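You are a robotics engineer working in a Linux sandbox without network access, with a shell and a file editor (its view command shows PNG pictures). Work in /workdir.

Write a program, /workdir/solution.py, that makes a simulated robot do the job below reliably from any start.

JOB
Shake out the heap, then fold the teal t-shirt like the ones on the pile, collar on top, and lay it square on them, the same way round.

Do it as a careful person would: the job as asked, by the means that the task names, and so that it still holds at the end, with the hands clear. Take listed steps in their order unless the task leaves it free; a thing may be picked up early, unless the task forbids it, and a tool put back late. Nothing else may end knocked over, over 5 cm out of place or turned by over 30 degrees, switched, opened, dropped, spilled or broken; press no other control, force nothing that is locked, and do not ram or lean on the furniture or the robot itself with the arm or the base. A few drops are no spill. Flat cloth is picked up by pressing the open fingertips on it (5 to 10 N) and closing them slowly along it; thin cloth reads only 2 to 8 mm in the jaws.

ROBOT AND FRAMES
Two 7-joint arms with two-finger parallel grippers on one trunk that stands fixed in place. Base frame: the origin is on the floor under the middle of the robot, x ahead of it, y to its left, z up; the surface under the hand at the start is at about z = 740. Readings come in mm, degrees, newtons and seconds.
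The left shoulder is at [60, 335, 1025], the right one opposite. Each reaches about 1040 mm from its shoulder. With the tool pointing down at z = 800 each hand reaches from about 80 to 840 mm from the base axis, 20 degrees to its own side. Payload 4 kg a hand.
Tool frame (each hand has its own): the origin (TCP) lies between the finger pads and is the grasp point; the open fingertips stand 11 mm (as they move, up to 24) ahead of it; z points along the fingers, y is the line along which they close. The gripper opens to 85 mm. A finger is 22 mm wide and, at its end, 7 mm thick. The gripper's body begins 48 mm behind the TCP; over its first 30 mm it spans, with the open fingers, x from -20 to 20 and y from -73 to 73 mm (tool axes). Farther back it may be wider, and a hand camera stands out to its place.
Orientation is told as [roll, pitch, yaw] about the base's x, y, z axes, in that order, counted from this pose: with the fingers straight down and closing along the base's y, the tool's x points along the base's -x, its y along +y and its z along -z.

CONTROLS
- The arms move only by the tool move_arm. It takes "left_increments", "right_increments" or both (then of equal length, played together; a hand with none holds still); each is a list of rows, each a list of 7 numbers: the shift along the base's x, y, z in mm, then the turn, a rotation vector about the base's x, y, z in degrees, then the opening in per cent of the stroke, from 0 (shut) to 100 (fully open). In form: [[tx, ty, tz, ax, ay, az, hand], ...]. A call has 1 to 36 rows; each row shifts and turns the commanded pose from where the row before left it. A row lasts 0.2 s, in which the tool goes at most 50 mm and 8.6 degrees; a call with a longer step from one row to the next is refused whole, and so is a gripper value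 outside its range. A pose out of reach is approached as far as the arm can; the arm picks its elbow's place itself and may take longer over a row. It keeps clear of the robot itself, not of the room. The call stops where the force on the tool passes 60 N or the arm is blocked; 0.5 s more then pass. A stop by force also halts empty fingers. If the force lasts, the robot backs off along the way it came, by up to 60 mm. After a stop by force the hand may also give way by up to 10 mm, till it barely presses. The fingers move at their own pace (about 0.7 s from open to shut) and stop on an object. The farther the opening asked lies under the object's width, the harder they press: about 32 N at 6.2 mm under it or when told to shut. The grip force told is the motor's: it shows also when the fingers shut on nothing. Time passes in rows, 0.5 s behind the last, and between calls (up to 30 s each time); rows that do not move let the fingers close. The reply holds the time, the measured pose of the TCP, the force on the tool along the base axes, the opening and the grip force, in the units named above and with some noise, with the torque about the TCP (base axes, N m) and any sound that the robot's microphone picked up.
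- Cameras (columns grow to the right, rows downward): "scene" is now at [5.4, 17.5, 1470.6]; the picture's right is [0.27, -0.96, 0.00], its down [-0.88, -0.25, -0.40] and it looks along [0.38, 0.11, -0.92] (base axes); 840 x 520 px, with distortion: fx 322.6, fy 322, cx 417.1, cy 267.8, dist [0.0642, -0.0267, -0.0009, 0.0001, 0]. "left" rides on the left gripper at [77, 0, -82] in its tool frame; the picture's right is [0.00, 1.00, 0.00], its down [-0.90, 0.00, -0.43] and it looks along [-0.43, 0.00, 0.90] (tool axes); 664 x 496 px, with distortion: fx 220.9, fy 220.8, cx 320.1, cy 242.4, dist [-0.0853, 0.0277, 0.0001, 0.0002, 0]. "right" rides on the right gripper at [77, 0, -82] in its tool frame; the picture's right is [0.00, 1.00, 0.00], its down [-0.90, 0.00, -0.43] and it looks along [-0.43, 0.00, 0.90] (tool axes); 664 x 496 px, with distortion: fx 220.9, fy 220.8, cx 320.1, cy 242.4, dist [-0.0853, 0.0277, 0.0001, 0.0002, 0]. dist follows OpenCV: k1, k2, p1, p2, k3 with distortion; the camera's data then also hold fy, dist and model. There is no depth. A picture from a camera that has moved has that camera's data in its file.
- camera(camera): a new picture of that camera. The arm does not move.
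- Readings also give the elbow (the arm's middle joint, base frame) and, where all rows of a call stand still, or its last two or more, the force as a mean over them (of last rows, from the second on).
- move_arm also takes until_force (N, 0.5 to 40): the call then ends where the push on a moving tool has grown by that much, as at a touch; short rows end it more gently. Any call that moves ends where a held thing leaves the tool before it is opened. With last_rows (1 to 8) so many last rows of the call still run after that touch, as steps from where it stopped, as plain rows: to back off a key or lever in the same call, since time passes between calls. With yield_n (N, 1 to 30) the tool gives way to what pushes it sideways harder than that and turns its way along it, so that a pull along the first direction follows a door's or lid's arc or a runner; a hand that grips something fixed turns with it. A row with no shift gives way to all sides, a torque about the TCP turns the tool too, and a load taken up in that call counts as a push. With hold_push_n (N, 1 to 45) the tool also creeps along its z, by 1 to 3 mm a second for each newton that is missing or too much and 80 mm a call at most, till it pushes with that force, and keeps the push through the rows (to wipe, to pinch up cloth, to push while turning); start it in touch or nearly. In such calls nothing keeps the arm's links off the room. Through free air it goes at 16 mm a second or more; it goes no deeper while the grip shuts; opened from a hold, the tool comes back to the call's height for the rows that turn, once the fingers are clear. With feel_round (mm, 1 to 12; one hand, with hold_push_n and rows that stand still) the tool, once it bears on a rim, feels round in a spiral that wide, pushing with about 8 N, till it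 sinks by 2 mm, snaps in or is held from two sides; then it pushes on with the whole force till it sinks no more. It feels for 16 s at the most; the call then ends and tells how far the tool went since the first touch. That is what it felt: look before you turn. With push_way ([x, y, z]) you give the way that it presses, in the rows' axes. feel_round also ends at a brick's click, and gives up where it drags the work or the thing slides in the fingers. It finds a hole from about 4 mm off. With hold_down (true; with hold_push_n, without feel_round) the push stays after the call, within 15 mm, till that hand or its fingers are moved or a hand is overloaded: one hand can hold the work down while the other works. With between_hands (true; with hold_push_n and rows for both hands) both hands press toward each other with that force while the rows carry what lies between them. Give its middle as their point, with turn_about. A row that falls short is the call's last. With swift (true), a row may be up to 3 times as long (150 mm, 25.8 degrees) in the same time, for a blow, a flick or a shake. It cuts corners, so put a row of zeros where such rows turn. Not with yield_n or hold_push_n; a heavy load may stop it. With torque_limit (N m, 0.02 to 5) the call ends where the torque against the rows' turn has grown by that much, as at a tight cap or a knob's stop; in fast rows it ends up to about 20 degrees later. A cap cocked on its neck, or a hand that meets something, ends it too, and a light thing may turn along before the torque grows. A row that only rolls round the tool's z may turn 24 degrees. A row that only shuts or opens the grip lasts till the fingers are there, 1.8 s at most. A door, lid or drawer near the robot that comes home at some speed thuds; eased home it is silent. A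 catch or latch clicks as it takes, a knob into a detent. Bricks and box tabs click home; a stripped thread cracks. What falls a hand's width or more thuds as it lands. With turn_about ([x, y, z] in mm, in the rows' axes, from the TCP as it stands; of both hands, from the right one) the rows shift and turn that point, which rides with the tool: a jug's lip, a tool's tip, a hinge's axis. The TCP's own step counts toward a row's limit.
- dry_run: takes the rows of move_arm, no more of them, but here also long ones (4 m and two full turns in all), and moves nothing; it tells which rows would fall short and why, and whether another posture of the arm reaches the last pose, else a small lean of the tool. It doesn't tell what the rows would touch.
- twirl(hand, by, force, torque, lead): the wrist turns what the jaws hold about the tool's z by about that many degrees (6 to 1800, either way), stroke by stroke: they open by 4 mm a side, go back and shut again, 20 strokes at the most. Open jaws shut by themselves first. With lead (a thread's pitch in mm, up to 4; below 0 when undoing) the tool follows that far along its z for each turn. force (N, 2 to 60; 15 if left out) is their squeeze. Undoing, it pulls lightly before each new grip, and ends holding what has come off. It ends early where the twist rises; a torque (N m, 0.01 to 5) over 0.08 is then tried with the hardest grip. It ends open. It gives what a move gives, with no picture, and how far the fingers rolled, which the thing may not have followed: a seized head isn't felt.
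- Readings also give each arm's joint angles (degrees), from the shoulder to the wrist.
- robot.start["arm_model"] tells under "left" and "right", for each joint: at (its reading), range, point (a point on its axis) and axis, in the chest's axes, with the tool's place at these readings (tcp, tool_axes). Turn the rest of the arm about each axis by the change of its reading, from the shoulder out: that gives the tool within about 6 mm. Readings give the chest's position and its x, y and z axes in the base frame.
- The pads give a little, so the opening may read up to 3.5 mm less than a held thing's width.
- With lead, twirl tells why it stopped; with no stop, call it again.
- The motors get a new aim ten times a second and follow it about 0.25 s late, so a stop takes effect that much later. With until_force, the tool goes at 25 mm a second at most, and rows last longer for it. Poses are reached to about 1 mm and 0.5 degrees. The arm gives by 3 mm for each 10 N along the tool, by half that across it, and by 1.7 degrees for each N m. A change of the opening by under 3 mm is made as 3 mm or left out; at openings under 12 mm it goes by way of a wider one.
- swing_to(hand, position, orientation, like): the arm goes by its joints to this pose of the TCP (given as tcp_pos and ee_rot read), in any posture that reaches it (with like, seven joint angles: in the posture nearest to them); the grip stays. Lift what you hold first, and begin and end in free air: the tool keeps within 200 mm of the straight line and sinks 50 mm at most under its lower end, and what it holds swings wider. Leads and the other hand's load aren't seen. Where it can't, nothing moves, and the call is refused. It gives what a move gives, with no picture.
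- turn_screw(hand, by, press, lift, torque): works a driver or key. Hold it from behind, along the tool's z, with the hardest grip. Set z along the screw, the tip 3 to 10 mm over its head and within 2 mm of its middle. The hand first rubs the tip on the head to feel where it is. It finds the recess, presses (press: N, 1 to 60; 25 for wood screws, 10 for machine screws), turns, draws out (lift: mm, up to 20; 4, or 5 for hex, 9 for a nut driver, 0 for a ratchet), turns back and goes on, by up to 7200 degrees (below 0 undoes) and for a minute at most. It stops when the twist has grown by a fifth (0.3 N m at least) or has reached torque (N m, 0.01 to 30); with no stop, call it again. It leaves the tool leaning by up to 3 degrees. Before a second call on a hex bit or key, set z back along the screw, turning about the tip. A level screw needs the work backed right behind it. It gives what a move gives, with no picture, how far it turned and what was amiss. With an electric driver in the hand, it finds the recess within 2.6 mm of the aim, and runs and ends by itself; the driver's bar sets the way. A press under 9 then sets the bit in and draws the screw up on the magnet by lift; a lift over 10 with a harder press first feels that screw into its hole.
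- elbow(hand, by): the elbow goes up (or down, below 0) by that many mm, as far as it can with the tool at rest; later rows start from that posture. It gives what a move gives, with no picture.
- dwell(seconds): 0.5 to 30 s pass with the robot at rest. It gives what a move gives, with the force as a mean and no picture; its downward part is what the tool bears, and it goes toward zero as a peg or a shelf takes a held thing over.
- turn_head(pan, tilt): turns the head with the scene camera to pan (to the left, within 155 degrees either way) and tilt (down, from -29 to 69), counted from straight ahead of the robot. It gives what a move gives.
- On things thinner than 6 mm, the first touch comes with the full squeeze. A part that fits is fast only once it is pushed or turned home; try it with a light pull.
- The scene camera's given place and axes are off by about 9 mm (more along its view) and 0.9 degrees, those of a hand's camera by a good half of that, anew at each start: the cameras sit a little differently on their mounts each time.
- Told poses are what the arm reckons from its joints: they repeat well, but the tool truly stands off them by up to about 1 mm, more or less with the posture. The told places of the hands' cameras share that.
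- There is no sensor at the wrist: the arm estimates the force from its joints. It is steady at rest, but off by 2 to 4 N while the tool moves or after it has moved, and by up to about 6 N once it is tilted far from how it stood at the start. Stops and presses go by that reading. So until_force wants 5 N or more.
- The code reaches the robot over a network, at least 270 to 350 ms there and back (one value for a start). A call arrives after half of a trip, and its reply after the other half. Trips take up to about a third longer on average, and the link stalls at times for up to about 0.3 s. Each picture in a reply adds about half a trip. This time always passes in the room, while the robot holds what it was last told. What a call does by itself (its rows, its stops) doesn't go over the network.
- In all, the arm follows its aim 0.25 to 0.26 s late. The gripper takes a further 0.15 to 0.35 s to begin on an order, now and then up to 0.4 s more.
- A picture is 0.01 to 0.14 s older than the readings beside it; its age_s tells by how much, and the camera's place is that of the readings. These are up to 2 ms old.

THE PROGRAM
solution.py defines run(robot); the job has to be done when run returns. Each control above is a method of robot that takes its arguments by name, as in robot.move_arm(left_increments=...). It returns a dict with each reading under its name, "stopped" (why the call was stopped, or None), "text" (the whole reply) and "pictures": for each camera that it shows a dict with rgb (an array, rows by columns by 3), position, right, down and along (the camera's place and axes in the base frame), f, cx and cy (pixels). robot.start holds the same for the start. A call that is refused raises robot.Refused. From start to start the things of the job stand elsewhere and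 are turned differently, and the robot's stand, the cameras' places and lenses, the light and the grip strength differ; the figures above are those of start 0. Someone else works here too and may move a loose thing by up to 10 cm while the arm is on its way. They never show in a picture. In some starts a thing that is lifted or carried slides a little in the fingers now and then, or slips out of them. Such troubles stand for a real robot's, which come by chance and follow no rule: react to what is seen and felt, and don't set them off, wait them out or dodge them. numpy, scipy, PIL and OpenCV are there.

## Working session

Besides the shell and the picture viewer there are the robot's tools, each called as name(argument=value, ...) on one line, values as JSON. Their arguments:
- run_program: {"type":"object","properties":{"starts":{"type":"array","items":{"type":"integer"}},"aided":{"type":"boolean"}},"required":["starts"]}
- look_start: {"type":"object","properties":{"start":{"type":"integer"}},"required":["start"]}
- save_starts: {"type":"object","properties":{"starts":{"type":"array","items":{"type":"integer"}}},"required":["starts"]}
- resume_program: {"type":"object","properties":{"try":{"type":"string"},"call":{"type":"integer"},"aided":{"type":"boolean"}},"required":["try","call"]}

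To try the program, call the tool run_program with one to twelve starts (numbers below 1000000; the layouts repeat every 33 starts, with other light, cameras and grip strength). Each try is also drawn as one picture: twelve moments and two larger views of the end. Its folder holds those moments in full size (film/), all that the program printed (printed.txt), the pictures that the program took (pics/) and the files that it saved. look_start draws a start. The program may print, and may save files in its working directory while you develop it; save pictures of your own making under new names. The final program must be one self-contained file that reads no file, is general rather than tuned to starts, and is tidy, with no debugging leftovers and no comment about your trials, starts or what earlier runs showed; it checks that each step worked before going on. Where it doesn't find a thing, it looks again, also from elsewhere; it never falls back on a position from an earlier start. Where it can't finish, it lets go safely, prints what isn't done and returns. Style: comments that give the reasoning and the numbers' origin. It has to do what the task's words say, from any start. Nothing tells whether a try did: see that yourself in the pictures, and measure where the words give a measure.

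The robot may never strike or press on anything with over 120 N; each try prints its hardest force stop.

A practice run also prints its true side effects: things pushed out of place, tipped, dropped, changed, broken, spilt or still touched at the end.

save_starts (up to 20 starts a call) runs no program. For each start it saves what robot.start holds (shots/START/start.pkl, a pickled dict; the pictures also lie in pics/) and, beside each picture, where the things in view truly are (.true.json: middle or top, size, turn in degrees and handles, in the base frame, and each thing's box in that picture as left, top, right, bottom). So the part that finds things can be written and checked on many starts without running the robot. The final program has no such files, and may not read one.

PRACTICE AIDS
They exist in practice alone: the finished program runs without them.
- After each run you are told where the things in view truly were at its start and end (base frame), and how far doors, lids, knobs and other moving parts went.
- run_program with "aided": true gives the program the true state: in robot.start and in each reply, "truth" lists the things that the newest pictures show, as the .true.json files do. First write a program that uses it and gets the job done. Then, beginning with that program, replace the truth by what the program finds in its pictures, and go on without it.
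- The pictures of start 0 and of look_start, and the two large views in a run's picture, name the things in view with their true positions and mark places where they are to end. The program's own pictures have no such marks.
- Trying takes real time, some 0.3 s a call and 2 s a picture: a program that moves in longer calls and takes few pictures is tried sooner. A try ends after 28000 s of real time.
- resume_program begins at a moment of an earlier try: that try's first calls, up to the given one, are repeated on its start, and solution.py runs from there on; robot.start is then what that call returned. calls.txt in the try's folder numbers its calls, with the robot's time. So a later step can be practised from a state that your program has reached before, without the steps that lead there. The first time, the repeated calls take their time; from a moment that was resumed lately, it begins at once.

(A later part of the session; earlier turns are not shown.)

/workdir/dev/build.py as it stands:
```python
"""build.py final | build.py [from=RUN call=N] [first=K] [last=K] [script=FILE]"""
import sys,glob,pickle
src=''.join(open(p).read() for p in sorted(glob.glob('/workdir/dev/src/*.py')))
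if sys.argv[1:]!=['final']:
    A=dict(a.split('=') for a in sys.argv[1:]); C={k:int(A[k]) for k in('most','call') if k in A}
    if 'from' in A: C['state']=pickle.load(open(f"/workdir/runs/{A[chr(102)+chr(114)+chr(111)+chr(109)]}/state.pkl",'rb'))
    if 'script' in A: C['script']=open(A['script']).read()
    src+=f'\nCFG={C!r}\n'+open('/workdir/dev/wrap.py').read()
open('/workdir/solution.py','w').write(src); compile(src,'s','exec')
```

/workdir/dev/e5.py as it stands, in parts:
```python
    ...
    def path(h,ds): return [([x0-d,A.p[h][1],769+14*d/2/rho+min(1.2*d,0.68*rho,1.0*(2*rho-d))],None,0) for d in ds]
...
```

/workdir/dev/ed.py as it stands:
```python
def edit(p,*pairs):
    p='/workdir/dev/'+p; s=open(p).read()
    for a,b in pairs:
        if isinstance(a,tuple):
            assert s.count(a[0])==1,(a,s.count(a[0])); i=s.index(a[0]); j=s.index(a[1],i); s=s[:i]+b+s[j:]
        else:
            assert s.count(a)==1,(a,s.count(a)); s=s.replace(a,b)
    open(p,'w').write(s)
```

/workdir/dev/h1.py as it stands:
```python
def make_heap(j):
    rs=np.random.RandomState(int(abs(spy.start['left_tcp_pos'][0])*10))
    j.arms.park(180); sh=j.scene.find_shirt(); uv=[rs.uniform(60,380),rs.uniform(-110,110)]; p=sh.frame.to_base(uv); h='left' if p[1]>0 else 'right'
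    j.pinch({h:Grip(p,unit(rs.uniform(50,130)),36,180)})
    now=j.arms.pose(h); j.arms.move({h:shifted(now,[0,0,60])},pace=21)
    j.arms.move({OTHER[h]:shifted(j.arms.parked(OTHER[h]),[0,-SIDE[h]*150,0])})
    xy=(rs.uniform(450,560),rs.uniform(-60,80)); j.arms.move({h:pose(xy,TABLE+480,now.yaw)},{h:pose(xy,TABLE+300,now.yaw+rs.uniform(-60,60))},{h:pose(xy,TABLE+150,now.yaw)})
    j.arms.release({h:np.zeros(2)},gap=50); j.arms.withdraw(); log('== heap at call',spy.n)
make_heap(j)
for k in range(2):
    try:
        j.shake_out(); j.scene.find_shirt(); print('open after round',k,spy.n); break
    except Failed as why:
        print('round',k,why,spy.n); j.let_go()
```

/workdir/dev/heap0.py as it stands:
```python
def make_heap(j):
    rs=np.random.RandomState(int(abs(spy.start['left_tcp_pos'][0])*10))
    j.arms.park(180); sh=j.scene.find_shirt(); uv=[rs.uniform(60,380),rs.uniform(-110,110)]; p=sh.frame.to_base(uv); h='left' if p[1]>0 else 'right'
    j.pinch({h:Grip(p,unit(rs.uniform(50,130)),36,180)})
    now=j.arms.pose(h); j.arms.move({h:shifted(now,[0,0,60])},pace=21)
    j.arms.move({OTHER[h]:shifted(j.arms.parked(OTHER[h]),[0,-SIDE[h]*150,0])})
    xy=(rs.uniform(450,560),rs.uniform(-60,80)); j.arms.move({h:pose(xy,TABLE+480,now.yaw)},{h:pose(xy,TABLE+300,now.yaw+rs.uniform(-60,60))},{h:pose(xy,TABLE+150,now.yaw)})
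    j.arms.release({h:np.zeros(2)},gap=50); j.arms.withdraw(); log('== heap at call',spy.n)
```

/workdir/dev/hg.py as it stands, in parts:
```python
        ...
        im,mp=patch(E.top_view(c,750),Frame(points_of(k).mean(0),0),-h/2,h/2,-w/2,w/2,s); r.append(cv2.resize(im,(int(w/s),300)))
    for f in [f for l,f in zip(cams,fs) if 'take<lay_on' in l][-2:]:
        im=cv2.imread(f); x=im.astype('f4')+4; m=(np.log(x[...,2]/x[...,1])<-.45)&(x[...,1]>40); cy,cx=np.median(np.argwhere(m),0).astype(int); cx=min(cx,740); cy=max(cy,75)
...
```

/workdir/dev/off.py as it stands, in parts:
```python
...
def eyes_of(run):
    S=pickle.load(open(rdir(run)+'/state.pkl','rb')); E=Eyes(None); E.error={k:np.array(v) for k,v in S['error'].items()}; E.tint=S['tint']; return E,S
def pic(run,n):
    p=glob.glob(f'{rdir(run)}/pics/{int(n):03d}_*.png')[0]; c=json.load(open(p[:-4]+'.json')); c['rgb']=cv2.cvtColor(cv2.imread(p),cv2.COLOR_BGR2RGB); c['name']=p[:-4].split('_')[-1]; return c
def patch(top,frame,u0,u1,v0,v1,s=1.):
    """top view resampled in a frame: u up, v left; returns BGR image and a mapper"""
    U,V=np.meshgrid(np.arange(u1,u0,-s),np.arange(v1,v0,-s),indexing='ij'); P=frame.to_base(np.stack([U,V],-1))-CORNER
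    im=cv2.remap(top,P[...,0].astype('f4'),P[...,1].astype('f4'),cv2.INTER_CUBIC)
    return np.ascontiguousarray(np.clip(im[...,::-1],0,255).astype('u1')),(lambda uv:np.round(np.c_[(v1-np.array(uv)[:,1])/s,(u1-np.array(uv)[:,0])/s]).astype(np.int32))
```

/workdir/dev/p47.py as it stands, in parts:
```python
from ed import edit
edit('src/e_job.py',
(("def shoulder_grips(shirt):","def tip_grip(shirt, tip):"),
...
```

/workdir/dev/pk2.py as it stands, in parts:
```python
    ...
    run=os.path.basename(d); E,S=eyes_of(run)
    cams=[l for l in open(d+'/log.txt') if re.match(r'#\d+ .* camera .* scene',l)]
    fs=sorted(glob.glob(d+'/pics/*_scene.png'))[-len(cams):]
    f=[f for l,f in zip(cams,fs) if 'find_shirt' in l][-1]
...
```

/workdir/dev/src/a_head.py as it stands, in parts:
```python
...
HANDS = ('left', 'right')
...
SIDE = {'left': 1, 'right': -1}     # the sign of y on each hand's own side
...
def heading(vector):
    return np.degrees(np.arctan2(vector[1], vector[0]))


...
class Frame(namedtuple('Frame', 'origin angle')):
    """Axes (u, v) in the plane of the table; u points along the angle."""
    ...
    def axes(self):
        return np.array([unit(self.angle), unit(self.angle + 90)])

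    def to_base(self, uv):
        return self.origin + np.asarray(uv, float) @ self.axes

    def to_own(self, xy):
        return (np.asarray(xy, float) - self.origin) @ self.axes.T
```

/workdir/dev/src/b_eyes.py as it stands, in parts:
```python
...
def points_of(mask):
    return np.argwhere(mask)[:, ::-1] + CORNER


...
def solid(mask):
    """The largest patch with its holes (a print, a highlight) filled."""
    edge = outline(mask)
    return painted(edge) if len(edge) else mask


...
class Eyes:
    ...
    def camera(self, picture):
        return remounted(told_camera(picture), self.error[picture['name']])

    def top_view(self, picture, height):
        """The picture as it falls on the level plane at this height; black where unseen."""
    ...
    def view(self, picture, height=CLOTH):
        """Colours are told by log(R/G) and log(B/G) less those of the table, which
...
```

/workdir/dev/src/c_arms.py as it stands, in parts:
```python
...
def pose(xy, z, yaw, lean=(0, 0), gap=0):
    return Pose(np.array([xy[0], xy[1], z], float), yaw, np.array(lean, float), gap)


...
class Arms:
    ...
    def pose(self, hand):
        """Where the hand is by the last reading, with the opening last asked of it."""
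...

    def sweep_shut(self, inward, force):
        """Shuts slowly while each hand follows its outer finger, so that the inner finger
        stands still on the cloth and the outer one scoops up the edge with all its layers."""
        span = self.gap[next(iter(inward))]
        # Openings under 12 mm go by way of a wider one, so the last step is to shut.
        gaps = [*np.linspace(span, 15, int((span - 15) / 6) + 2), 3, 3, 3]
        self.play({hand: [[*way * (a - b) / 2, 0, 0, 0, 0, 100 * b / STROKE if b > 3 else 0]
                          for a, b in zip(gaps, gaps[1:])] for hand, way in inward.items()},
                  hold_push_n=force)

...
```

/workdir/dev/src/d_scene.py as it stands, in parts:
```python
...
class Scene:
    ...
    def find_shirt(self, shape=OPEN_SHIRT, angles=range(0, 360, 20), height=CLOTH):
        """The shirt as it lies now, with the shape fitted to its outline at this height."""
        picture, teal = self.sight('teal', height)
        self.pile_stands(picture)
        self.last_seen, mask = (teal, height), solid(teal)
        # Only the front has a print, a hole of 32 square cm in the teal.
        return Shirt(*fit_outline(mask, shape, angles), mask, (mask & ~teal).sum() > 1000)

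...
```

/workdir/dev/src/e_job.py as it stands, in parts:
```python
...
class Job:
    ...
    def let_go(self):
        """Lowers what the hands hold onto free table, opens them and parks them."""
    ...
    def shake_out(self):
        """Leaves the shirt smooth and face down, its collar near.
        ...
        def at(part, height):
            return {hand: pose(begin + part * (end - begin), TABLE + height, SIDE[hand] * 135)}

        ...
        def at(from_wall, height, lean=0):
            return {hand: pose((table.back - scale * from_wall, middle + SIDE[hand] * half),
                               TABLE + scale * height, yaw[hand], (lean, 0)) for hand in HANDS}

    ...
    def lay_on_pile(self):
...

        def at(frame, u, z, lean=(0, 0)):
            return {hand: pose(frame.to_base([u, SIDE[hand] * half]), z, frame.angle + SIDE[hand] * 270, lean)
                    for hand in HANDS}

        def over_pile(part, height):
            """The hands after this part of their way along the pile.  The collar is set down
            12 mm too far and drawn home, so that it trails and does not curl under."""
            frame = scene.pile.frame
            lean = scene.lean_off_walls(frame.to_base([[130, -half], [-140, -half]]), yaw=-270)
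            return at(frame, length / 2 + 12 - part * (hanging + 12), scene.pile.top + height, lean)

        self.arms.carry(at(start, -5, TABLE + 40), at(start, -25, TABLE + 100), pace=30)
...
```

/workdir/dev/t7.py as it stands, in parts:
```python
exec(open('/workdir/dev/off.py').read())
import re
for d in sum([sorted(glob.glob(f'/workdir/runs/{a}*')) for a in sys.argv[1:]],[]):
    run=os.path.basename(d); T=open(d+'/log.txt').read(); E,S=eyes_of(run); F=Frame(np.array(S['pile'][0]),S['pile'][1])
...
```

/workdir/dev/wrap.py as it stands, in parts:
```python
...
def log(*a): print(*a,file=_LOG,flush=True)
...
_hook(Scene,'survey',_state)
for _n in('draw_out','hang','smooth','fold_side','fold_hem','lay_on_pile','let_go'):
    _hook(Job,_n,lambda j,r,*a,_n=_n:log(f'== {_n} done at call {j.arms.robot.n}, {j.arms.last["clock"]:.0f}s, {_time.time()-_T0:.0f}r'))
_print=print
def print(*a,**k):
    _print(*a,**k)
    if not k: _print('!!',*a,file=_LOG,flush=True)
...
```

run_program(starts=[1019,1005,1004,1020])

```text
start 1019: the program ran to its end; ended at 374 s after 212 calls; force stops 0; side effects: none; picture: runs/048_start1019/film.png
truly, at the start (base frame, mm): teal t-shirt middle [497.0, 72.0, 742.0], its own corners (two of the hem, then the upper outer ends) [[304.0, 282.0, 742.0], [237.0, -44.0, 742.0], [559.0, -197.0, 743.0], [657.0, 297.0, 741.0]], the middle of its top edge [696.0, 32.0, 742.0], 100% lying open; folded pink t-shirt middle [515.0, -367.0, 771.0], turned -82.0 degrees; folded yellow t-shirt middle [517.0, -371.0, 750.0], turned -84.0 degrees
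truly, at the end (base frame, mm): teal t-shirt middle [506.0, -380.0, 795.0], its own corners (two of the hem, then the upper outer ends) [[576.0, -327.0, 789.0], [607.0, -423.0, 789.0], [547.0, -379.0, 797.0], [548.0, -421.0, 801.0]], the middle of its top edge [620.0, -372.0, 783.0], 29% lying open; folded pink t-shirt middle [515.0, -367.0, 771.0], turned -82.0 degrees; folded yellow t-shirt middle [517.0, -371.0, 750.0], turned -84.0 degrees
[(19, 149, False), (24, 152, False), (31, 150, False)]
20.967816513516794

start 1005: the program ran to its end; ended at 413 s after 228 calls; force stops 0; side effects: none; picture: runs/048_start1005/film.png
truly, at the start (base frame, mm): teal t-shirt middle [475.0, 13.0, 742.0], its own corners (two of the hem, then the upper outer ends) [[257.0, 197.0, 742.0], [231.0, -135.0, 742.0], [570.0, -247.0, 743.0], [609.0, 256.0, 743.0]], the middle of its top edge [677.0, -2.0, 742.0], 100% lying open; folded pink t-shirt middle [378.0, -373.0, 771.0], turned -97.0 degrees; folded yellow t-shirt middle [376.0, -387.0, 750.0], turned -100.0 degrees
truly, at the end (base frame, mm): teal t-shirt middle [360.0, -375.0, 794.0], its own corners (two of the hem, then the upper outer ends) [[457.0, -358.0, 787.0], [448.0, -421.0, 787.0], [408.0, -334.0, 792.0], [384.0, -429.0, 804.0]], the middle of its top edge [474.0, -389.0, 783.0], 28% lying open; folded pink t-shirt middle [378.0, -373.0, 771.0], turned -97.0 degrees; folded yellow t-shirt middle [376.0, -387.0, 750.0], turned -100.0 degrees
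[(9, 152, False), (8, 153, False), (9, 151, False)]
12.81289254545311

start 1004: the program ran to its end; ended at 415 s after 229 calls; force stops 0; side effects: none; picture: runs/048_start1004/film.png
truly, at the start (base frame, mm): teal t-shirt middle [466.0, 17.0, 742.0], its own corners (two of the hem, then the upper outer ends) [[228.0, 174.0, 742.0], [241.0, -158.0, 742.0], [591.0, -230.0, 743.0], [571.0, 274.0, 743.0]], the middle of its top edge [669.0, 25.0, 742.0], 100% lying open; folded pink t-shirt middle [497.0, -425.0, 771.0], turned -96.0 degrees; folded yellow t-shirt middle [494.0, -438.0, 750.0], turned -99.0 degrees
truly, at the end (base frame, mm): teal t-shirt middle [484.0, -431.0, 794.0], its own corners (two of the hem, then the upper outer ends) [[566.0, -413.0, 794.0], [587.0, -507.0, 787.0], [539.0, -394.0, 801.0], [512.0, -479.0, 801.0]], the middle of its top edge [590.0, -456.0, 783.0], 28% lying open; folded pink t-shirt middle [497.0, -425.0, 771.0], turned -96.0 degrees; folded yellow t-shirt middle [494.0, -438.0, 750.0], turned -99.0 degrees
[(9, 153, False), (9, 153, False), (11, 151, False)]
24.718715565941338

start 1020: the program ran to its end; ended at 387 s after 212 calls; force stops 0; side effects: none; picture: runs/048_start1020/film.png
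truly, at the start (base frame, mm): teal t-shirt middle [491.0, 48.0, 742.0], its own corners (two of the hem, then the upper outer ends) [[281.0, 241.0, 742.0], [242.0, -90.0, 742.0], [575.0, -216.0, 743.0], [634.0, 285.0, 743.0]], the middle of its top edge [693.0, 25.0, 742.0], 100% lying open; folded pink t-shirt middle [377.0, -336.0, 771.0], turned -93.0 degrees; folded yellow t-shirt middle [375.0, -348.0, 750.0], turned -96.0 degrees
truly, at the end (base frame, mm): teal t-shirt middle [360.0, -341.0, 794.0], its own corners (two of the hem, then the upper outer ends) [[450.0, -308.0, 793.0], [453.0, -387.0, 785.0], [411.0, -290.0, 800.0], [396.0, -390.0, 803.0]], the middle of its top edge [469.0, -358.0, 783.0], 28% lying open; folded pink t-shirt middle [377.0, -336.0, 771.0], turned -93.0 degrees; folded yellow t-shirt middle [375.0, -348.0, 750.0], turned -96.0 degrees
[(9, 153, False), (11, 154, False), (10, 153, False)]
16.14501212172452
```

```bash
cd /workdir/dev; tail -qn1 ../runs/048*/log.txt; python3 end.py 048; cp s.jpg e.jpg; python3 sq.py 048:1:200
```

```text
right elbow min y -405.0
right elbow min y -404.9
right elbow min y -403.9
right elbow min y -403.9
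048_start1004    u -116..110 v -115..88 rect 226x198 turn -3.7 fill 0.88 []
048_start1005    u -123..107 v -100..89 rect 228x189 turn -1.0 fill 0.92 []
048_start1019    u -118..113 v -111..87 rect 232x197 turn -1.5 fill 0.90 []
048_start1020    u -122..108 v -105..90 rect 227x193 turn -3.7 fill 0.90 []
```

View /workdir/dev/s.jpg

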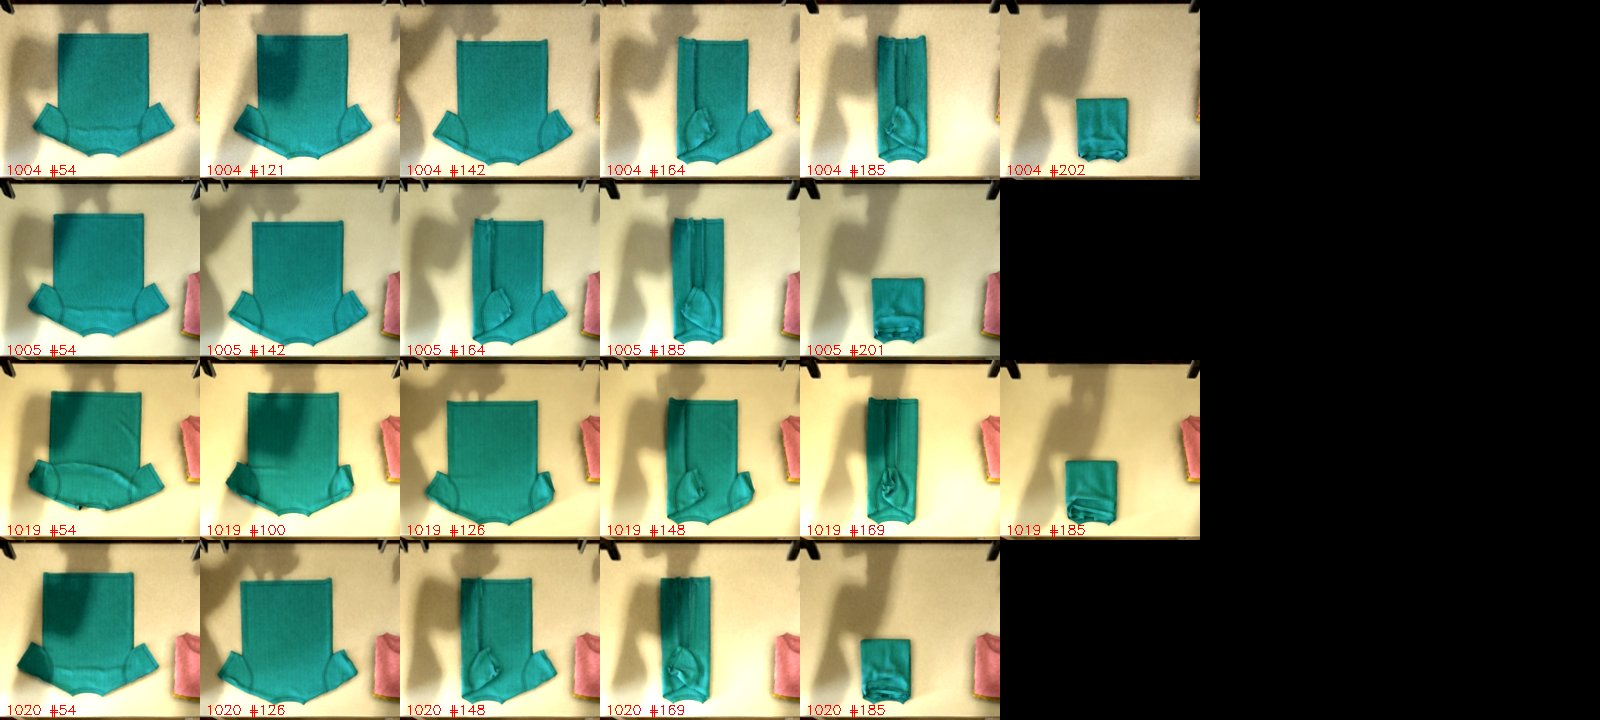

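```bash
cd /workdir/dev; python3 t6.py 048; ls ../runs | tail -5
```

```text
048_start1004     0.5     0.4     0.9  -424.4    -5.3  -161.6  -113.4    77.8   -92.6    85.0    -7.7   -17.8    -3.8
048_start1005     0.4    -0.3     0.7  -376.0    -6.3  -214.0   -98.4    86.8   -87.2    86.2    -0.3    -5.8    -0.5
048_start1019     0.6    -0.8     0.7  -369.5     8.8  -171.5  -109.6    82.8   -95.7    82.4    -6.8   -13.4    -6.6
048_start1020     1.2     0.6     1.4  -338.7    -2.4  -253.3  -103.2    85.4   -88.0    84.1    -9.1    -8.9    -2.0
open strip packet piley pilea wall top- top+ bot- bot+ print topmid botmid
[   0.7   -0.     0.9 -377.2   -1.3 -200.1 -106.2   83.2  -90.9   84.4
   -6.   -11.5   -3.2]
[ 0.3  0.6  0.3 30.7  6.  36.5  5.8  3.4  3.5  1.4  3.3  4.5  2.3]
[np.float64(0.18), np.float64(-0.11), np.float64(0.1), np.float64(0.7), np.float64(-0.24), np.float64(-0.78), np.float64(0.25), np.float64(-0.25)]
047_start1021
048_start1004
048_start1005
048_start1019
048_start1020
```

View /workdir/dev/e.jpg

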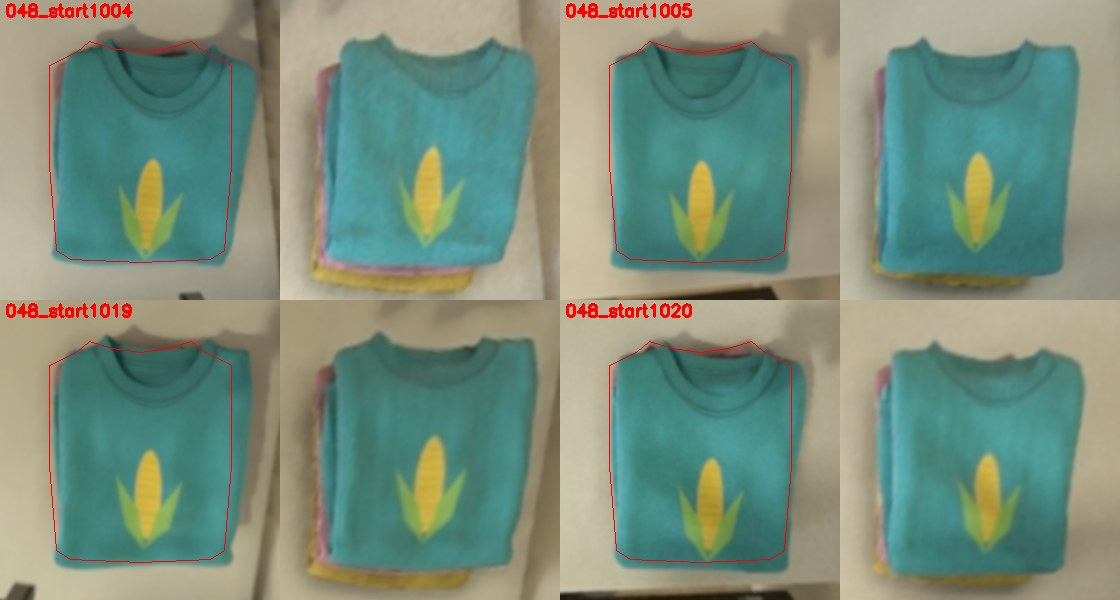

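```bash
cd /workdir/dev; cat > hv.py <<'EOF'
"""hv.py RUN... : the hanging packet, rectified on the upright plane through the fingers (middle, over the pile)"""
exec(open('/workdir/dev/off.py').read())
import re
def project(E,c,P):
    cam=E.camera(c); Q=(P-cam.position)@cam.axes.T; a,b=Q[...,0]/Q[...,2],Q[...,1]/Q[...,2]; r2=a*a+b*b; k1,k2,p1,p2,k3=c['dist']; g=1+r2*(k1+r2*k2)
    return (c['f']*(a*g+2*p1*a*b+p2*(r2+2*a*a))+c['cx']).astype('f4'),(c['fy']*(b*g+p1*(r2+2*b*b)+2*p2*a*b)+c['cy']).astype('f4')
ims=[]
for d in sum([sorted(glob.glob(f'/workdir/runs/{a}*')) for a in sys.argv[1:]],[]):
    run=os.path.basename(d); E,S=eyes_of(run); L=open(d+'/log.txt').read().split('\n')
    cams=[i for i,l in enumerate(L) if re.match(r'#\d+ .* camera .* scene',l)]
    fs=sorted(glob.glob(d+'/pics/*_scene.png'))[-len(cams):]; r=[]
    for i,f in [(i,f) for i,f in zip(cams,fs) if 'take<lay_on' in L[i]][-2:]:
        l,rr=[np.array(eval(re.search(r'p(\[.*?\])',L[i-k]).group(1)),float) for k in(2,1)]; m=(l+rr)/2-[0,0,22]; ac=(l-rr)/np.linalg.norm(l-rr)
        D,V=np.meshgrid(np.arange(-20,240),np.arange(130,-130,-1),indexing='ij'); P=m+V[...,None]*ac-D[...,None]*[0,0,1]
        c=pic(run,os.path.basename(f)[:3]); im=cv2.remap(c['rgb'],*project(E,c,P),cv2.INTER_CUBIC)[...,::-1]
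        im=(255*(im/255.)**.65).astype('u1').copy(); 
        for v in(-90,0,90): cv2.line(im,(130-v,0),(130-v,260),(0,0,255),1)
        r.append(im)
    im=np.hstack(r); cv2.putText(im,run,(5,14),0,.5,(0,0,255),1); ims.append(im)
n=3
while len(ims)%n: ims.append(ims[0]*0)
cv2.imwrite('/workdir/dev/s.jpg',np.vstack([np.hstack(ims[i:i+n]) for i in range(0,len(ims),n)]),[1,88])
EOF
python3 hv.py 048 047_start1018 047_start1019 047_start1021 042_start1006 042_start1012
```

```text
(no output)
```

View /workdir/dev/s.jpg

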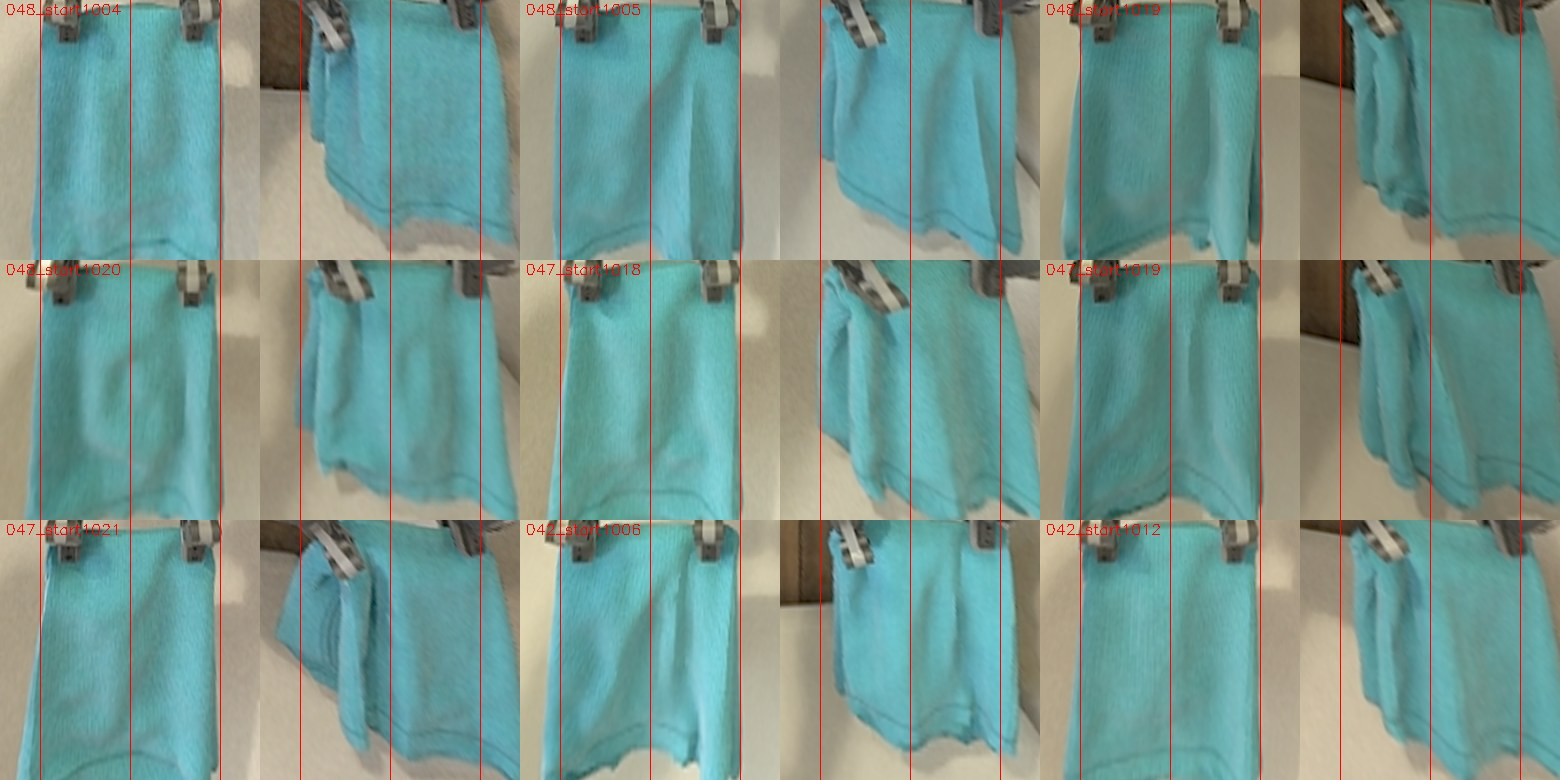

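```bash
cd /workdir/dev; cat > t8.py <<'EOF'
exec(open('/workdir/dev/off.py').read())
import re
R=[]
for d in sum([sorted(glob.glob(f'/workdir/runs/{a}*')) for a in sys.argv[1:]],[]):
    run=os.path.basename(d); T=open(d+'/log.txt').read(); L=T.split('\n')
    if 'lay_on_pile done' not in T: continue
    E,S=eyes_of(run); F=Frame(np.array(S['pile'][0]),S['pile'][1]); last=lambda n:pic(run,os.path.basename(sorted(glob.glob(f'{d}/pics/*_{n}.png'))[-1])[:3])
    t=E.view(last('right'),800).teal; k=solid(t); uv=F.to_own(points_of(k))
    def side(lo,hi): q=uv[(uv[:,0]>lo)&(uv[:,0]<hi),1]; return np.percentile(q,[0.3,99.7])
    I=[i for i,l in enumerate(L) if 'carry<lay_on_pile' in l][-3:]; le=[]
    for i in (I[0],I[2]):
        for h in(1,2):
            f=Rotation.from_euler('xyz',eval(re.search(r' r(\[.*?\])',L[i+h][6:]).group(1)),degrees=True).apply([0,0,-1]); le+=list(np.degrees(np.arcsin(F.axes@f[:2])))
    r=[*le,side(50,85).mean(),side(-100,-60).mean(),np.ptp(side(50,85)),uv[:,0].min(),uv[:,0].max()]; R.append(r); print(f'{run:14s}',' '.join(f'{x:6.1f}' for x in r))
R=np.array(R); print('hover Lu Lv Ru Rv, end Lu Lv Ru Rv, topmid botmid topwidth umin umax'); np.set_printoptions(suppress=True,precision=2); print(R.mean(0)); print(R.std(0))
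print([round(float(np.corrcoef(x,R[:,8])[0,1]),2) for x in R.T[:8]])
EOF
python3 t8.py 041 042 047 048
```

```text
041_start10      14.9  -28.9    0.0    0.0    3.0  -11.0    0.0    0.0   -7.9   -0.2  199.2 -114.6  113.9
041_start11      31.0  -36.9    4.0   -1.0   10.4  -19.0    0.0    0.0   -1.4   -1.8  194.6 -110.2  116.2
041_start12      21.1  -33.3    0.0    0.0    5.8  -15.0    0.0    0.0   -9.8   -4.0  180.1 -113.0  111.9
041_start13      13.7  -24.9   -0.0   -5.0   -0.0   -5.0   -0.0   -5.0    3.2    3.6  205.6 -116.2  110.2
041_start2       34.2  -32.9    2.0  -10.0    5.8  -14.0    2.0  -10.0   -5.5   -0.4  191.6 -114.0  107.1
041_start25      13.8  -50.9   -3.1  -13.0    1.8  -32.0   -1.9  -13.0   -9.4   -4.2  199.7 -117.2  117.2
041_start3       24.0  -29.2    2.0   -7.0    1.0   -7.0    1.0   -7.0   -7.3    0.0  189.2 -117.8  112.9
041_start5       10.6  -24.2    0.0    0.0    1.1   -6.0    0.0    0.0    6.9    1.2  196.9 -113.1  115.9
041_start6       26.0  -31.2    0.0   -2.0    4.8  -11.1   -0.0   -2.0    0.0    0.0  191.3 -112.0  117.3
041_start7       22.0  -31.9    1.9  -12.0    2.9  -12.0    1.9  -12.0   -9.2   -3.4  192.4 -119.6  104.7
041_start8       23.3  -32.1    0.0   -2.0    4.9  -12.0   -0.0   -2.0   -6.4   -4.0  196.0 -111.6  115.3
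041_start9        7.6  -21.0    0.0    0.0   -0.0   -5.0    0.0    0.0    6.5    1.5  185.5 -115.2  115.0
042_start1004    25.5  -35.2    0.9  -10.0    3.8  -14.0    1.1  -10.0   -5.7    0.2  182.1 -111.5  114.4
042_start1005    17.7  -21.0    0.0    0.0    0.0    0.0    0.0    0.0  -10.3    1.2  186.3 -121.5  111.8
042_start1006    24.9  -21.2    0.0    0.0    0.0    0.0    0.0    0.0    2.4   -3.4  184.7 -119.8  115.1
042_start1007    17.3  -30.8    0.0    0.0    4.0  -12.0    0.0    0.0  -10.5   -1.5  180.0 -113.0  120.3
042_start1009    18.5  -27.1    0.0   -2.0    2.0   -6.0   -0.0   -2.0   -6.2   -1.2  188.9 -111.0  121.0
042_start1010    31.6  -27.7    3.0  -10.0    4.0  -10.0    3.0   -9.0   -2.0    0.8  185.0 -110.5  118.7
042_start1011    30.1  -31.9    0.0   -3.0    5.9  -11.0   -0.0   -3.0   -2.6    2.1  179.8 -117.6  120.2
042_start1012    10.0  -34.0   -0.9  -14.0   -0.9  -14.0   -0.9  -14.0  -10.1   -1.4  188.2 -115.8  117.5
042_start1013     6.8  -18.0    0.0    0.0    0.0   -2.0    0.0    0.0   -3.2   -0.5  179.9 -114.5  120.6
042_start1014    30.3  -28.2    0.0    0.0    6.0   -7.0    0.0    0.0   -3.9   -4.2  183.7 -120.3  118.0
042_start1016    24.6  -27.1    0.0    0.0    4.0   -6.0    0.0    0.0   -9.5   -2.8  184.3 -115.4  117.5
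042_start1017    28.6  -25.8    1.0   -4.0    2.0   -5.0    1.0   -4.0   -3.8   -0.9  187.8 -114.5  111.3
047_start1018    12.6  -26.0    0.0    0.0    2.0   -7.0    0.0    0.0   -0.6   -0.9  176.3 -115.2  116.2
047_start1019    11.4  -32.2   -2.0  -11.0   -2.0  -11.0   -1.0  -11.0  -13.8   -4.3  188.0 -112.0  112.3
047_start1021    15.6  -44.0   -0.0  -16.0    2.0  -23.0   -1.0  -16.0   -1.4   -0.3  194.1 -117.0  109.8
048_start1004    24.4  -36.2    1.1  -11.0    2.8  -14.0    1.1  -11.0  -17.8   -3.8  191.2 -114.8  110.1
048_start1005    17.6  -21.1    0.0    0.0    0.0    0.0   -3.0    1.0   -5.8   -0.5  185.2 -121.5  106.9
048_start1019    13.3  -33.0   -1.0  -10.0   -2.0  -10.0   -1.0  -10.0  -13.4   -6.6  192.4 -117.2  112.7
048_start1020    13.3  -16.1    0.0    0.0    0.0    0.0   -5.0    1.0   -8.9   -2.0  188.6 -121.0  107.0
hover Lu Lv Ru Rv, end Lu Lv Ru Rv, topmid botmid topwidth umin umax
[  19.87  -29.48    0.29   -4.61    2.42   -9.71   -0.09   -4.48   -5.41
   -1.34  188.66 -115.44  114.16]
[7.58 7.14 1.3  5.26 2.72 6.84 1.42 5.32 5.66 2.26 6.61 3.27 4.31]
[-0.02, 0.32, 0.19, 0.35, 0.09, 0.23, 0.13, 0.35]
```

```bash
cd /workdir/dev; cat > p49.py <<'EOF'
from ed import edit
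edit('src/e_job.py',
("""        def at(frame, u, z, lean=(0, 0)):
            return {hand: pose(frame.to_base([u, SIDE[hand] * half]), z, frame.angle + SIDE[hand] * 270, lean)
                    for hand in HANDS}
""","""        def at(frame, u, z, v=0, lean=(0, 0)):
            return {hand: pose(frame.to_base([u, v + SIDE[hand] * half]), z,
                               frame.angle + SIDE[hand] * 270, lean) for hand in HANDS}
"""),
("""            return at(frame, length / 2 + 12 - part * (hanging + 12), scene.pile.top + height, lean)
""","""            # The collar hangs aside the way the fingers point: by 4 mm as the left hand leans
            # to reach so far, and by 0.4 mm more for each degree that both lean to the wall.
            aside = (4 - 0.4 * lean[1]) * (1 - part)
            return at(frame, length / 2 + 12 - part * (hanging + 12), scene.pile.top + height, aside, lean)
"""))
edit('wrap.py',("for _n in('draw_out','hang',","for _n in('draw_out',"),
("_print=print\n","_hang=Job.hang\ndef _h(j,choose,*a,**k):\n    log('== hang by',choose.__name__); _hang(j,choose,*a,**k)\nJob.hang=_h\n_print=print\n"))
EOF
python3 p49.py; (cat heap0.py; cat <<'EOF'
make_heap(j)
for k in range(3):
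    try:
        j.shake_out(); s=j.scene.find_shirt(); print('open after round',k,spy.n,round(s.misfit)); break
    except Failed as why:
        print('round',k,why,spy.n); j.let_go()
EOF
) > h1.py; python3 build.py script=h1.py most=480
```

```text
(no output)
```

run_program(starts=[100,101,102,103,104,105])

```text
start 100: the program ran to its end; ended at 455 s after 243 calls; force stops 0; side effects: none; picture: runs/049_start100/film.png
truly, at the start (base frame, mm): teal t-shirt middle [460.0, 59.0, 742.0], its own corners (two of the hem, then the upper outer ends) [[235.0, 234.0, 742.0], [223.0, -99.0, 742.0], [565.0, -198.0, 743.0], [584.0, 307.0, 743.0]], the middle of its top edge [663.0, 51.0, 742.0], 100% lying open; folded pink t-shirt middle [477.0, -346.0, 771.0], turned -111.0 degrees; folded yellow t-shirt middle [471.0, -350.0, 750.0], turned -113.0 degrees
truly, at the end (base frame, mm): teal t-shirt middle [457.0, 70.0, 743.0], its own corners (two of the hem, then the upper outer ends) [[685.0, 222.0, 742.0], [675.0, -81.0, 742.0], [362.0, -165.0, 750.0], [360.0, 302.0, 750.0]], the middle of its top edge [264.0, 70.0, 742.0], 98% lying open; folded pink t-shirt middle [477.0, -346.0, 771.0], turned -111.0 degrees; folded yellow t-shirt middle [471.0, -350.0, 750.0], turned -113.0 degrees
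The shirt was moved or the fingers missed it; looking again.
open after round 0 242 17

start 101: the program ran to its end; ended at 910 s after 481 calls; force stops 0; side effects: kid tee is still touched; picture: runs/049_start101/film.png
truly, at the start (base frame, mm): teal t-shirt middle [461.0, 45.0, 742.0], its own corners (two of the hem, then the upper outer ends) [[220.0, 198.0, 742.0], [240.0, -135.0, 742.0], [591.0, -200.0, 743.0], [560.0, 304.0, 743.0]], the middle of its top edge [664.0, 57.0, 742.0], 100% lying open; folded pink t-shirt middle [535.0, -407.0, 771.0], turned -103.0 degrees; folded yellow t-shirt middle [531.0, -417.0, 750.0], turned -105.0 degrees
truly, at the end (base frame, mm): teal t-shirt middle [470.0, -12.0, 745.0], its own corners (two of the hem, then the upper outer ends) [[271.0, 142.0, 757.0], [277.0, -135.0, 756.0], [531.0, -222.0, 741.0], [591.0, 219.0, 751.0]], the middle of its top edge [663.0, -26.0, 742.0], 90% lying open; folded pink t-shirt middle [535.0, -407.0, 771.0], turned -103.0 degrees; folded yellow t-shirt middle [531.0, -417.0, 750.0], turned -105.0 degrees
round 0 the heap does not come open 419
Not done: Enough()

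start 102: the program ran to its end; ended at 954 s after 481 calls; force stops 0; side effects: kid tee is still touched; picture: runs/049_start102/film.png
truly, at the start (base frame, mm): teal t-shirt middle [503.0, -10.0, 742.0], its own corners (two of the hem, then the upper outer ends) [[275.0, 161.0, 742.0], [268.0, -172.0, 742.0], [612.0, -264.0, 743.0], [622.0, 240.0, 743.0]], the middle of its top edge [706.0, -14.0, 742.0], 100% lying open; folded pink t-shirt middle [441.0, -406.0, 771.0], turned -101.0 degrees; folded yellow t-shirt middle [438.0, -417.0, 750.0], turned -104.0 degrees
truly, at the end (base frame, mm): teal t-shirt middle [451.0, -6.0, 747.0], its own corners (two of the hem, then the upper outer ends) [[367.0, 244.0, 755.0], [552.0, 41.0, 741.0], [345.0, -244.0, 759.0], [620.0, 118.0, 741.0]], the middle of its top edge [545.0, -133.0, 743.0], 57% lying open; folded pink t-shirt middle [441.0, -406.0, 771.0], turned -101.0 degrees; folded yellow t-shirt middle [438.0, -417.0, 750.0], turned -104.0 degrees
round 0 the heap does not come open 418
Not done: Enough()

start 103: the program ran to its end; ended at 712 s after 371 calls; force stops 0; side effects: none; picture: runs/049_start103/film.png
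truly, at the start (base frame, mm): teal t-shirt middle [450.0, -67.0, 742.0], its own corners (two of the hem, then the upper outer ends) [[214.0, 93.0, 742.0], [224.0, -240.0, 742.0], [572.0, -316.0, 743.0], [557.0, 189.0, 743.0]], the middle of its top edge [653.0, -61.0, 742.0], 100% lying open; folded pink t-shirt middle [474.0, -519.0, 771.0], turned -82.0 degrees; folded yellow t-shirt middle [476.0, -522.0, 750.0], turned -85.0 degrees
truly, at the end (base frame, mm): teal t-shirt middle [450.0, 3.0, 743.0], its own corners (two of the hem, then the upper outer ends) [[678.0, 153.0, 742.0], [670.0, -149.0, 742.0], [352.0, -235.0, 750.0], [356.0, 243.0, 748.0]], the middle of its top edge [256.0, 4.0, 742.0], 99% lying open; folded pink t-shirt middle [474.0, -519.0, 771.0], turned -82.0 degrees; potato middle [400.0, 620.0, 1076.0], turned 8.0 degrees
open after round 0 370 16

start 104: the program ran to its end; ended at 984 s after 481 calls; force stops 0; side effects: kid tee is still touched; picture: runs/049_start104/film.png
truly, at the start (base frame, mm): teal t-shirt middle [476.0, 11.0, 742.0], its own corners (two of the hem, then the upper outer ends) [[225.0, 146.0, 742.0], [268.0, -185.0, 742.0], [623.0, -224.0, 743.0], [557.0, 276.0, 743.0]], the middle of its top edge [677.0, 37.0, 742.0], 100% lying open; folded pink t-shirt middle [418.0, -393.0, 771.0], turned -80.0 degrees; folded yellow t-shirt middle [420.0, -395.0, 750.0], turned -82.0 degrees
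truly, at the end (base frame, mm): teal t-shirt middle [464.0, 6.0, 750.0], its own corners (two of the hem, then the upper outer ends) [[545.0, -32.0, 742.0], [348.0, -218.0, 756.0], [674.0, -97.0, 755.0], [357.0, 244.0, 765.0]], the middle of its top edge [575.0, 129.0, 754.0], 67% lying open; folded pink t-shirt middle [418.0, -393.0, 771.0], turned -80.0 degrees; folded yellow t-shirt middle [420.0, -395.0, 750.0], turned -82.0 degrees
round 0 the heap does not come open 414
Not done: Enough()

start 105: the program ran to its end; ended at 936 s after 481 calls; force stops 0; side effects: none; picture: runs/049_start105/film.png
truly, at the start (base frame, mm): teal t-shirt middle [498.0, -27.0, 742.0], its own corners (two of the hem, then the upper outer ends) [[271.0, 145.0, 742.0], [262.0, -188.0, 742.0], [606.0, -282.0, 743.0], [619.0, 222.0, 743.0]], the middle of its top edge [701.0, -33.0, 742.0], 100% lying open; folded pink t-shirt middle [410.0, -454.0, 771.0], turned -100.0 degrees; folded yellow t-shirt middle [407.0, -467.0, 750.0], turned -102.0 degrees
truly, at the end (base frame, mm): teal t-shirt middle [468.0, -1.0, 744.0], its own corners (two of the hem, then the upper outer ends) [[695.0, 152.0, 742.0], [685.0, -155.0, 753.0], [371.0, -234.0, 751.0], [380.0, 222.0, 744.0]], the middle of its top edge [273.0, -1.0, 747.0], 94% lying open; folded pink t-shirt middle [410.0, -454.0, 771.0], turned -100.0 degrees; folded yellow t-shirt middle [407.0, -467.0, 750.0], turned -102.0 degrees
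The shirt was moved or the fingers missed it; looking again.
round 0 the heap does not come open 427
Not done: Enough()
```

```bash
cd /workdir/dev; for d in ../runs/049*; do echo $(basename $d) $(grep '^==' $d/log.txt | sed -e 's/ done at call \([0-9]*\).*/@\1/' -e 's/== //' -e 's/hang by //' -e 's/_grips//'); done; python3 sq.py 049:1:200
```

```text
049_start100 heap at call 53 draw_out@75 draw_out@109 end draw_out@154 end shoulder smooth@241
049_start101 heap at call 52 draw_out@74 draw_out@96 end hem shoulder hem shoulder hem shoulder hem shoulder hem shoulder hem shoulder hem let_go@425 shoulder hem
049_start102 heap at call 53 draw_out@75 draw_out@97 end draw_out@143 end draw_out@190 draw_out@212 end draw_out@258 end draw_out@303 end draw_out@350 end draw_out@395 end let_go@424 draw_out@446 end shoulder
049_start103 heap at call 53 draw_out@75 draw_out@97 draw_out@119 draw_out@141 end hem shoulder hem shoulder hem shoulder smooth@369
049_start104 heap at call 52 draw_out@74 draw_out@96 end draw_out@141 end draw_out@186 end hem draw_out@255 end draw_out@300 end draw_out@346 end hem draw_out@414 let_go@420 draw_out@442 end shoulder
049_start105 heap at call 52 draw_out@74 draw_out@96 end draw_out@141 end shoulder draw_out@209 end draw_out@255 end draw_out@300 end draw_out@345 end draw_out@404 end let_go@433 shoulder
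```

View /workdir/dev/s.jpg

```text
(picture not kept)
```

```bash
cd /workdir/dev; cat > gv.py <<'EOF'
"""gv.py RUN... : shoulder grips (before) and the landing"""
exec(open('/workdir/dev/off.py').read())
import re
ims=[]
for d in sum([sorted(glob.glob(f'/workdir/runs/{a}*')) for a in sys.argv[1:]],[]):
    run=os.path.basename(d); E,S=eyes_of(run); L=open(d+'/log.txt').read().split('\n')
    cams=[i for i,l in enumerate(L) if re.match(r'#\d+ .* camera .* scene',l)]
    fs=dict(zip(cams,sorted(glob.glob(d+'/pics/*_scene.png'))[-len(cams):]))
    for i in [i for i,l in enumerate(L) if 'hang by shoulder' in l][:3]:
        a=next(c for c in cams if c>i); s=next((k for k in range(i,len(L)) if 'sweep_shut' in L[k]),None); b=next((c for c in cams if s and c>s),None)
        if b is None: continue
        P=[np.array(eval(re.search(r'p(\[.*?\])',L[s+k]).group(1)),float) for k in(1,2)]; gaps=[re.search(r'gap([\d.]+)',L[s+k]).group(1) for k in(4,5)]
        r=[]
        for n,F in((a,Frame((P[0]+P[1])[:2]/2,heading(P[0]-P[1])-90)),(b,Frame(np.array([350,10]),0))):
            c=pic(run,os.path.basename(fs[n])[:3]); top=E.top_view(c,744); k=solid(E.view(c).teal); im,mp=patch(top,F,-130,110,-290,290,1.5); g=np.median(top[k][:,1]); im=np.clip((im.astype('f4')*(130/g)-130)*1.4+130,0,255).astype('u1')
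            if n==a:
                for p in mp(F.to_own(np.array(P)[:,:2])): cv2.circle(im,tuple(map(int,p)),4,(0,0,255),-1)
            r.append(im)
        im=np.hstack(r); cv2.putText(im,f'{run} {L[a].split()[0]} sep {np.linalg.norm(P[0]-P[1]):.0f} gaps {gaps}',(5,14),0,.45,(0,0,255),1); ims.append(im)
n=2
while len(ims)%n: ims.append(ims[0]*0)
cv2.imwrite('/workdir/dev/s.jpg',np.vstack([np.hstack(ims[i:i+n]) for i in range(0,len(ims),n)]),[1,88])
EOF
python3 gv.py 049_start100 049_start101 049_start103 049_start105 047_start1018 047_start1019 047_start1020
```

```text
(no output)
```

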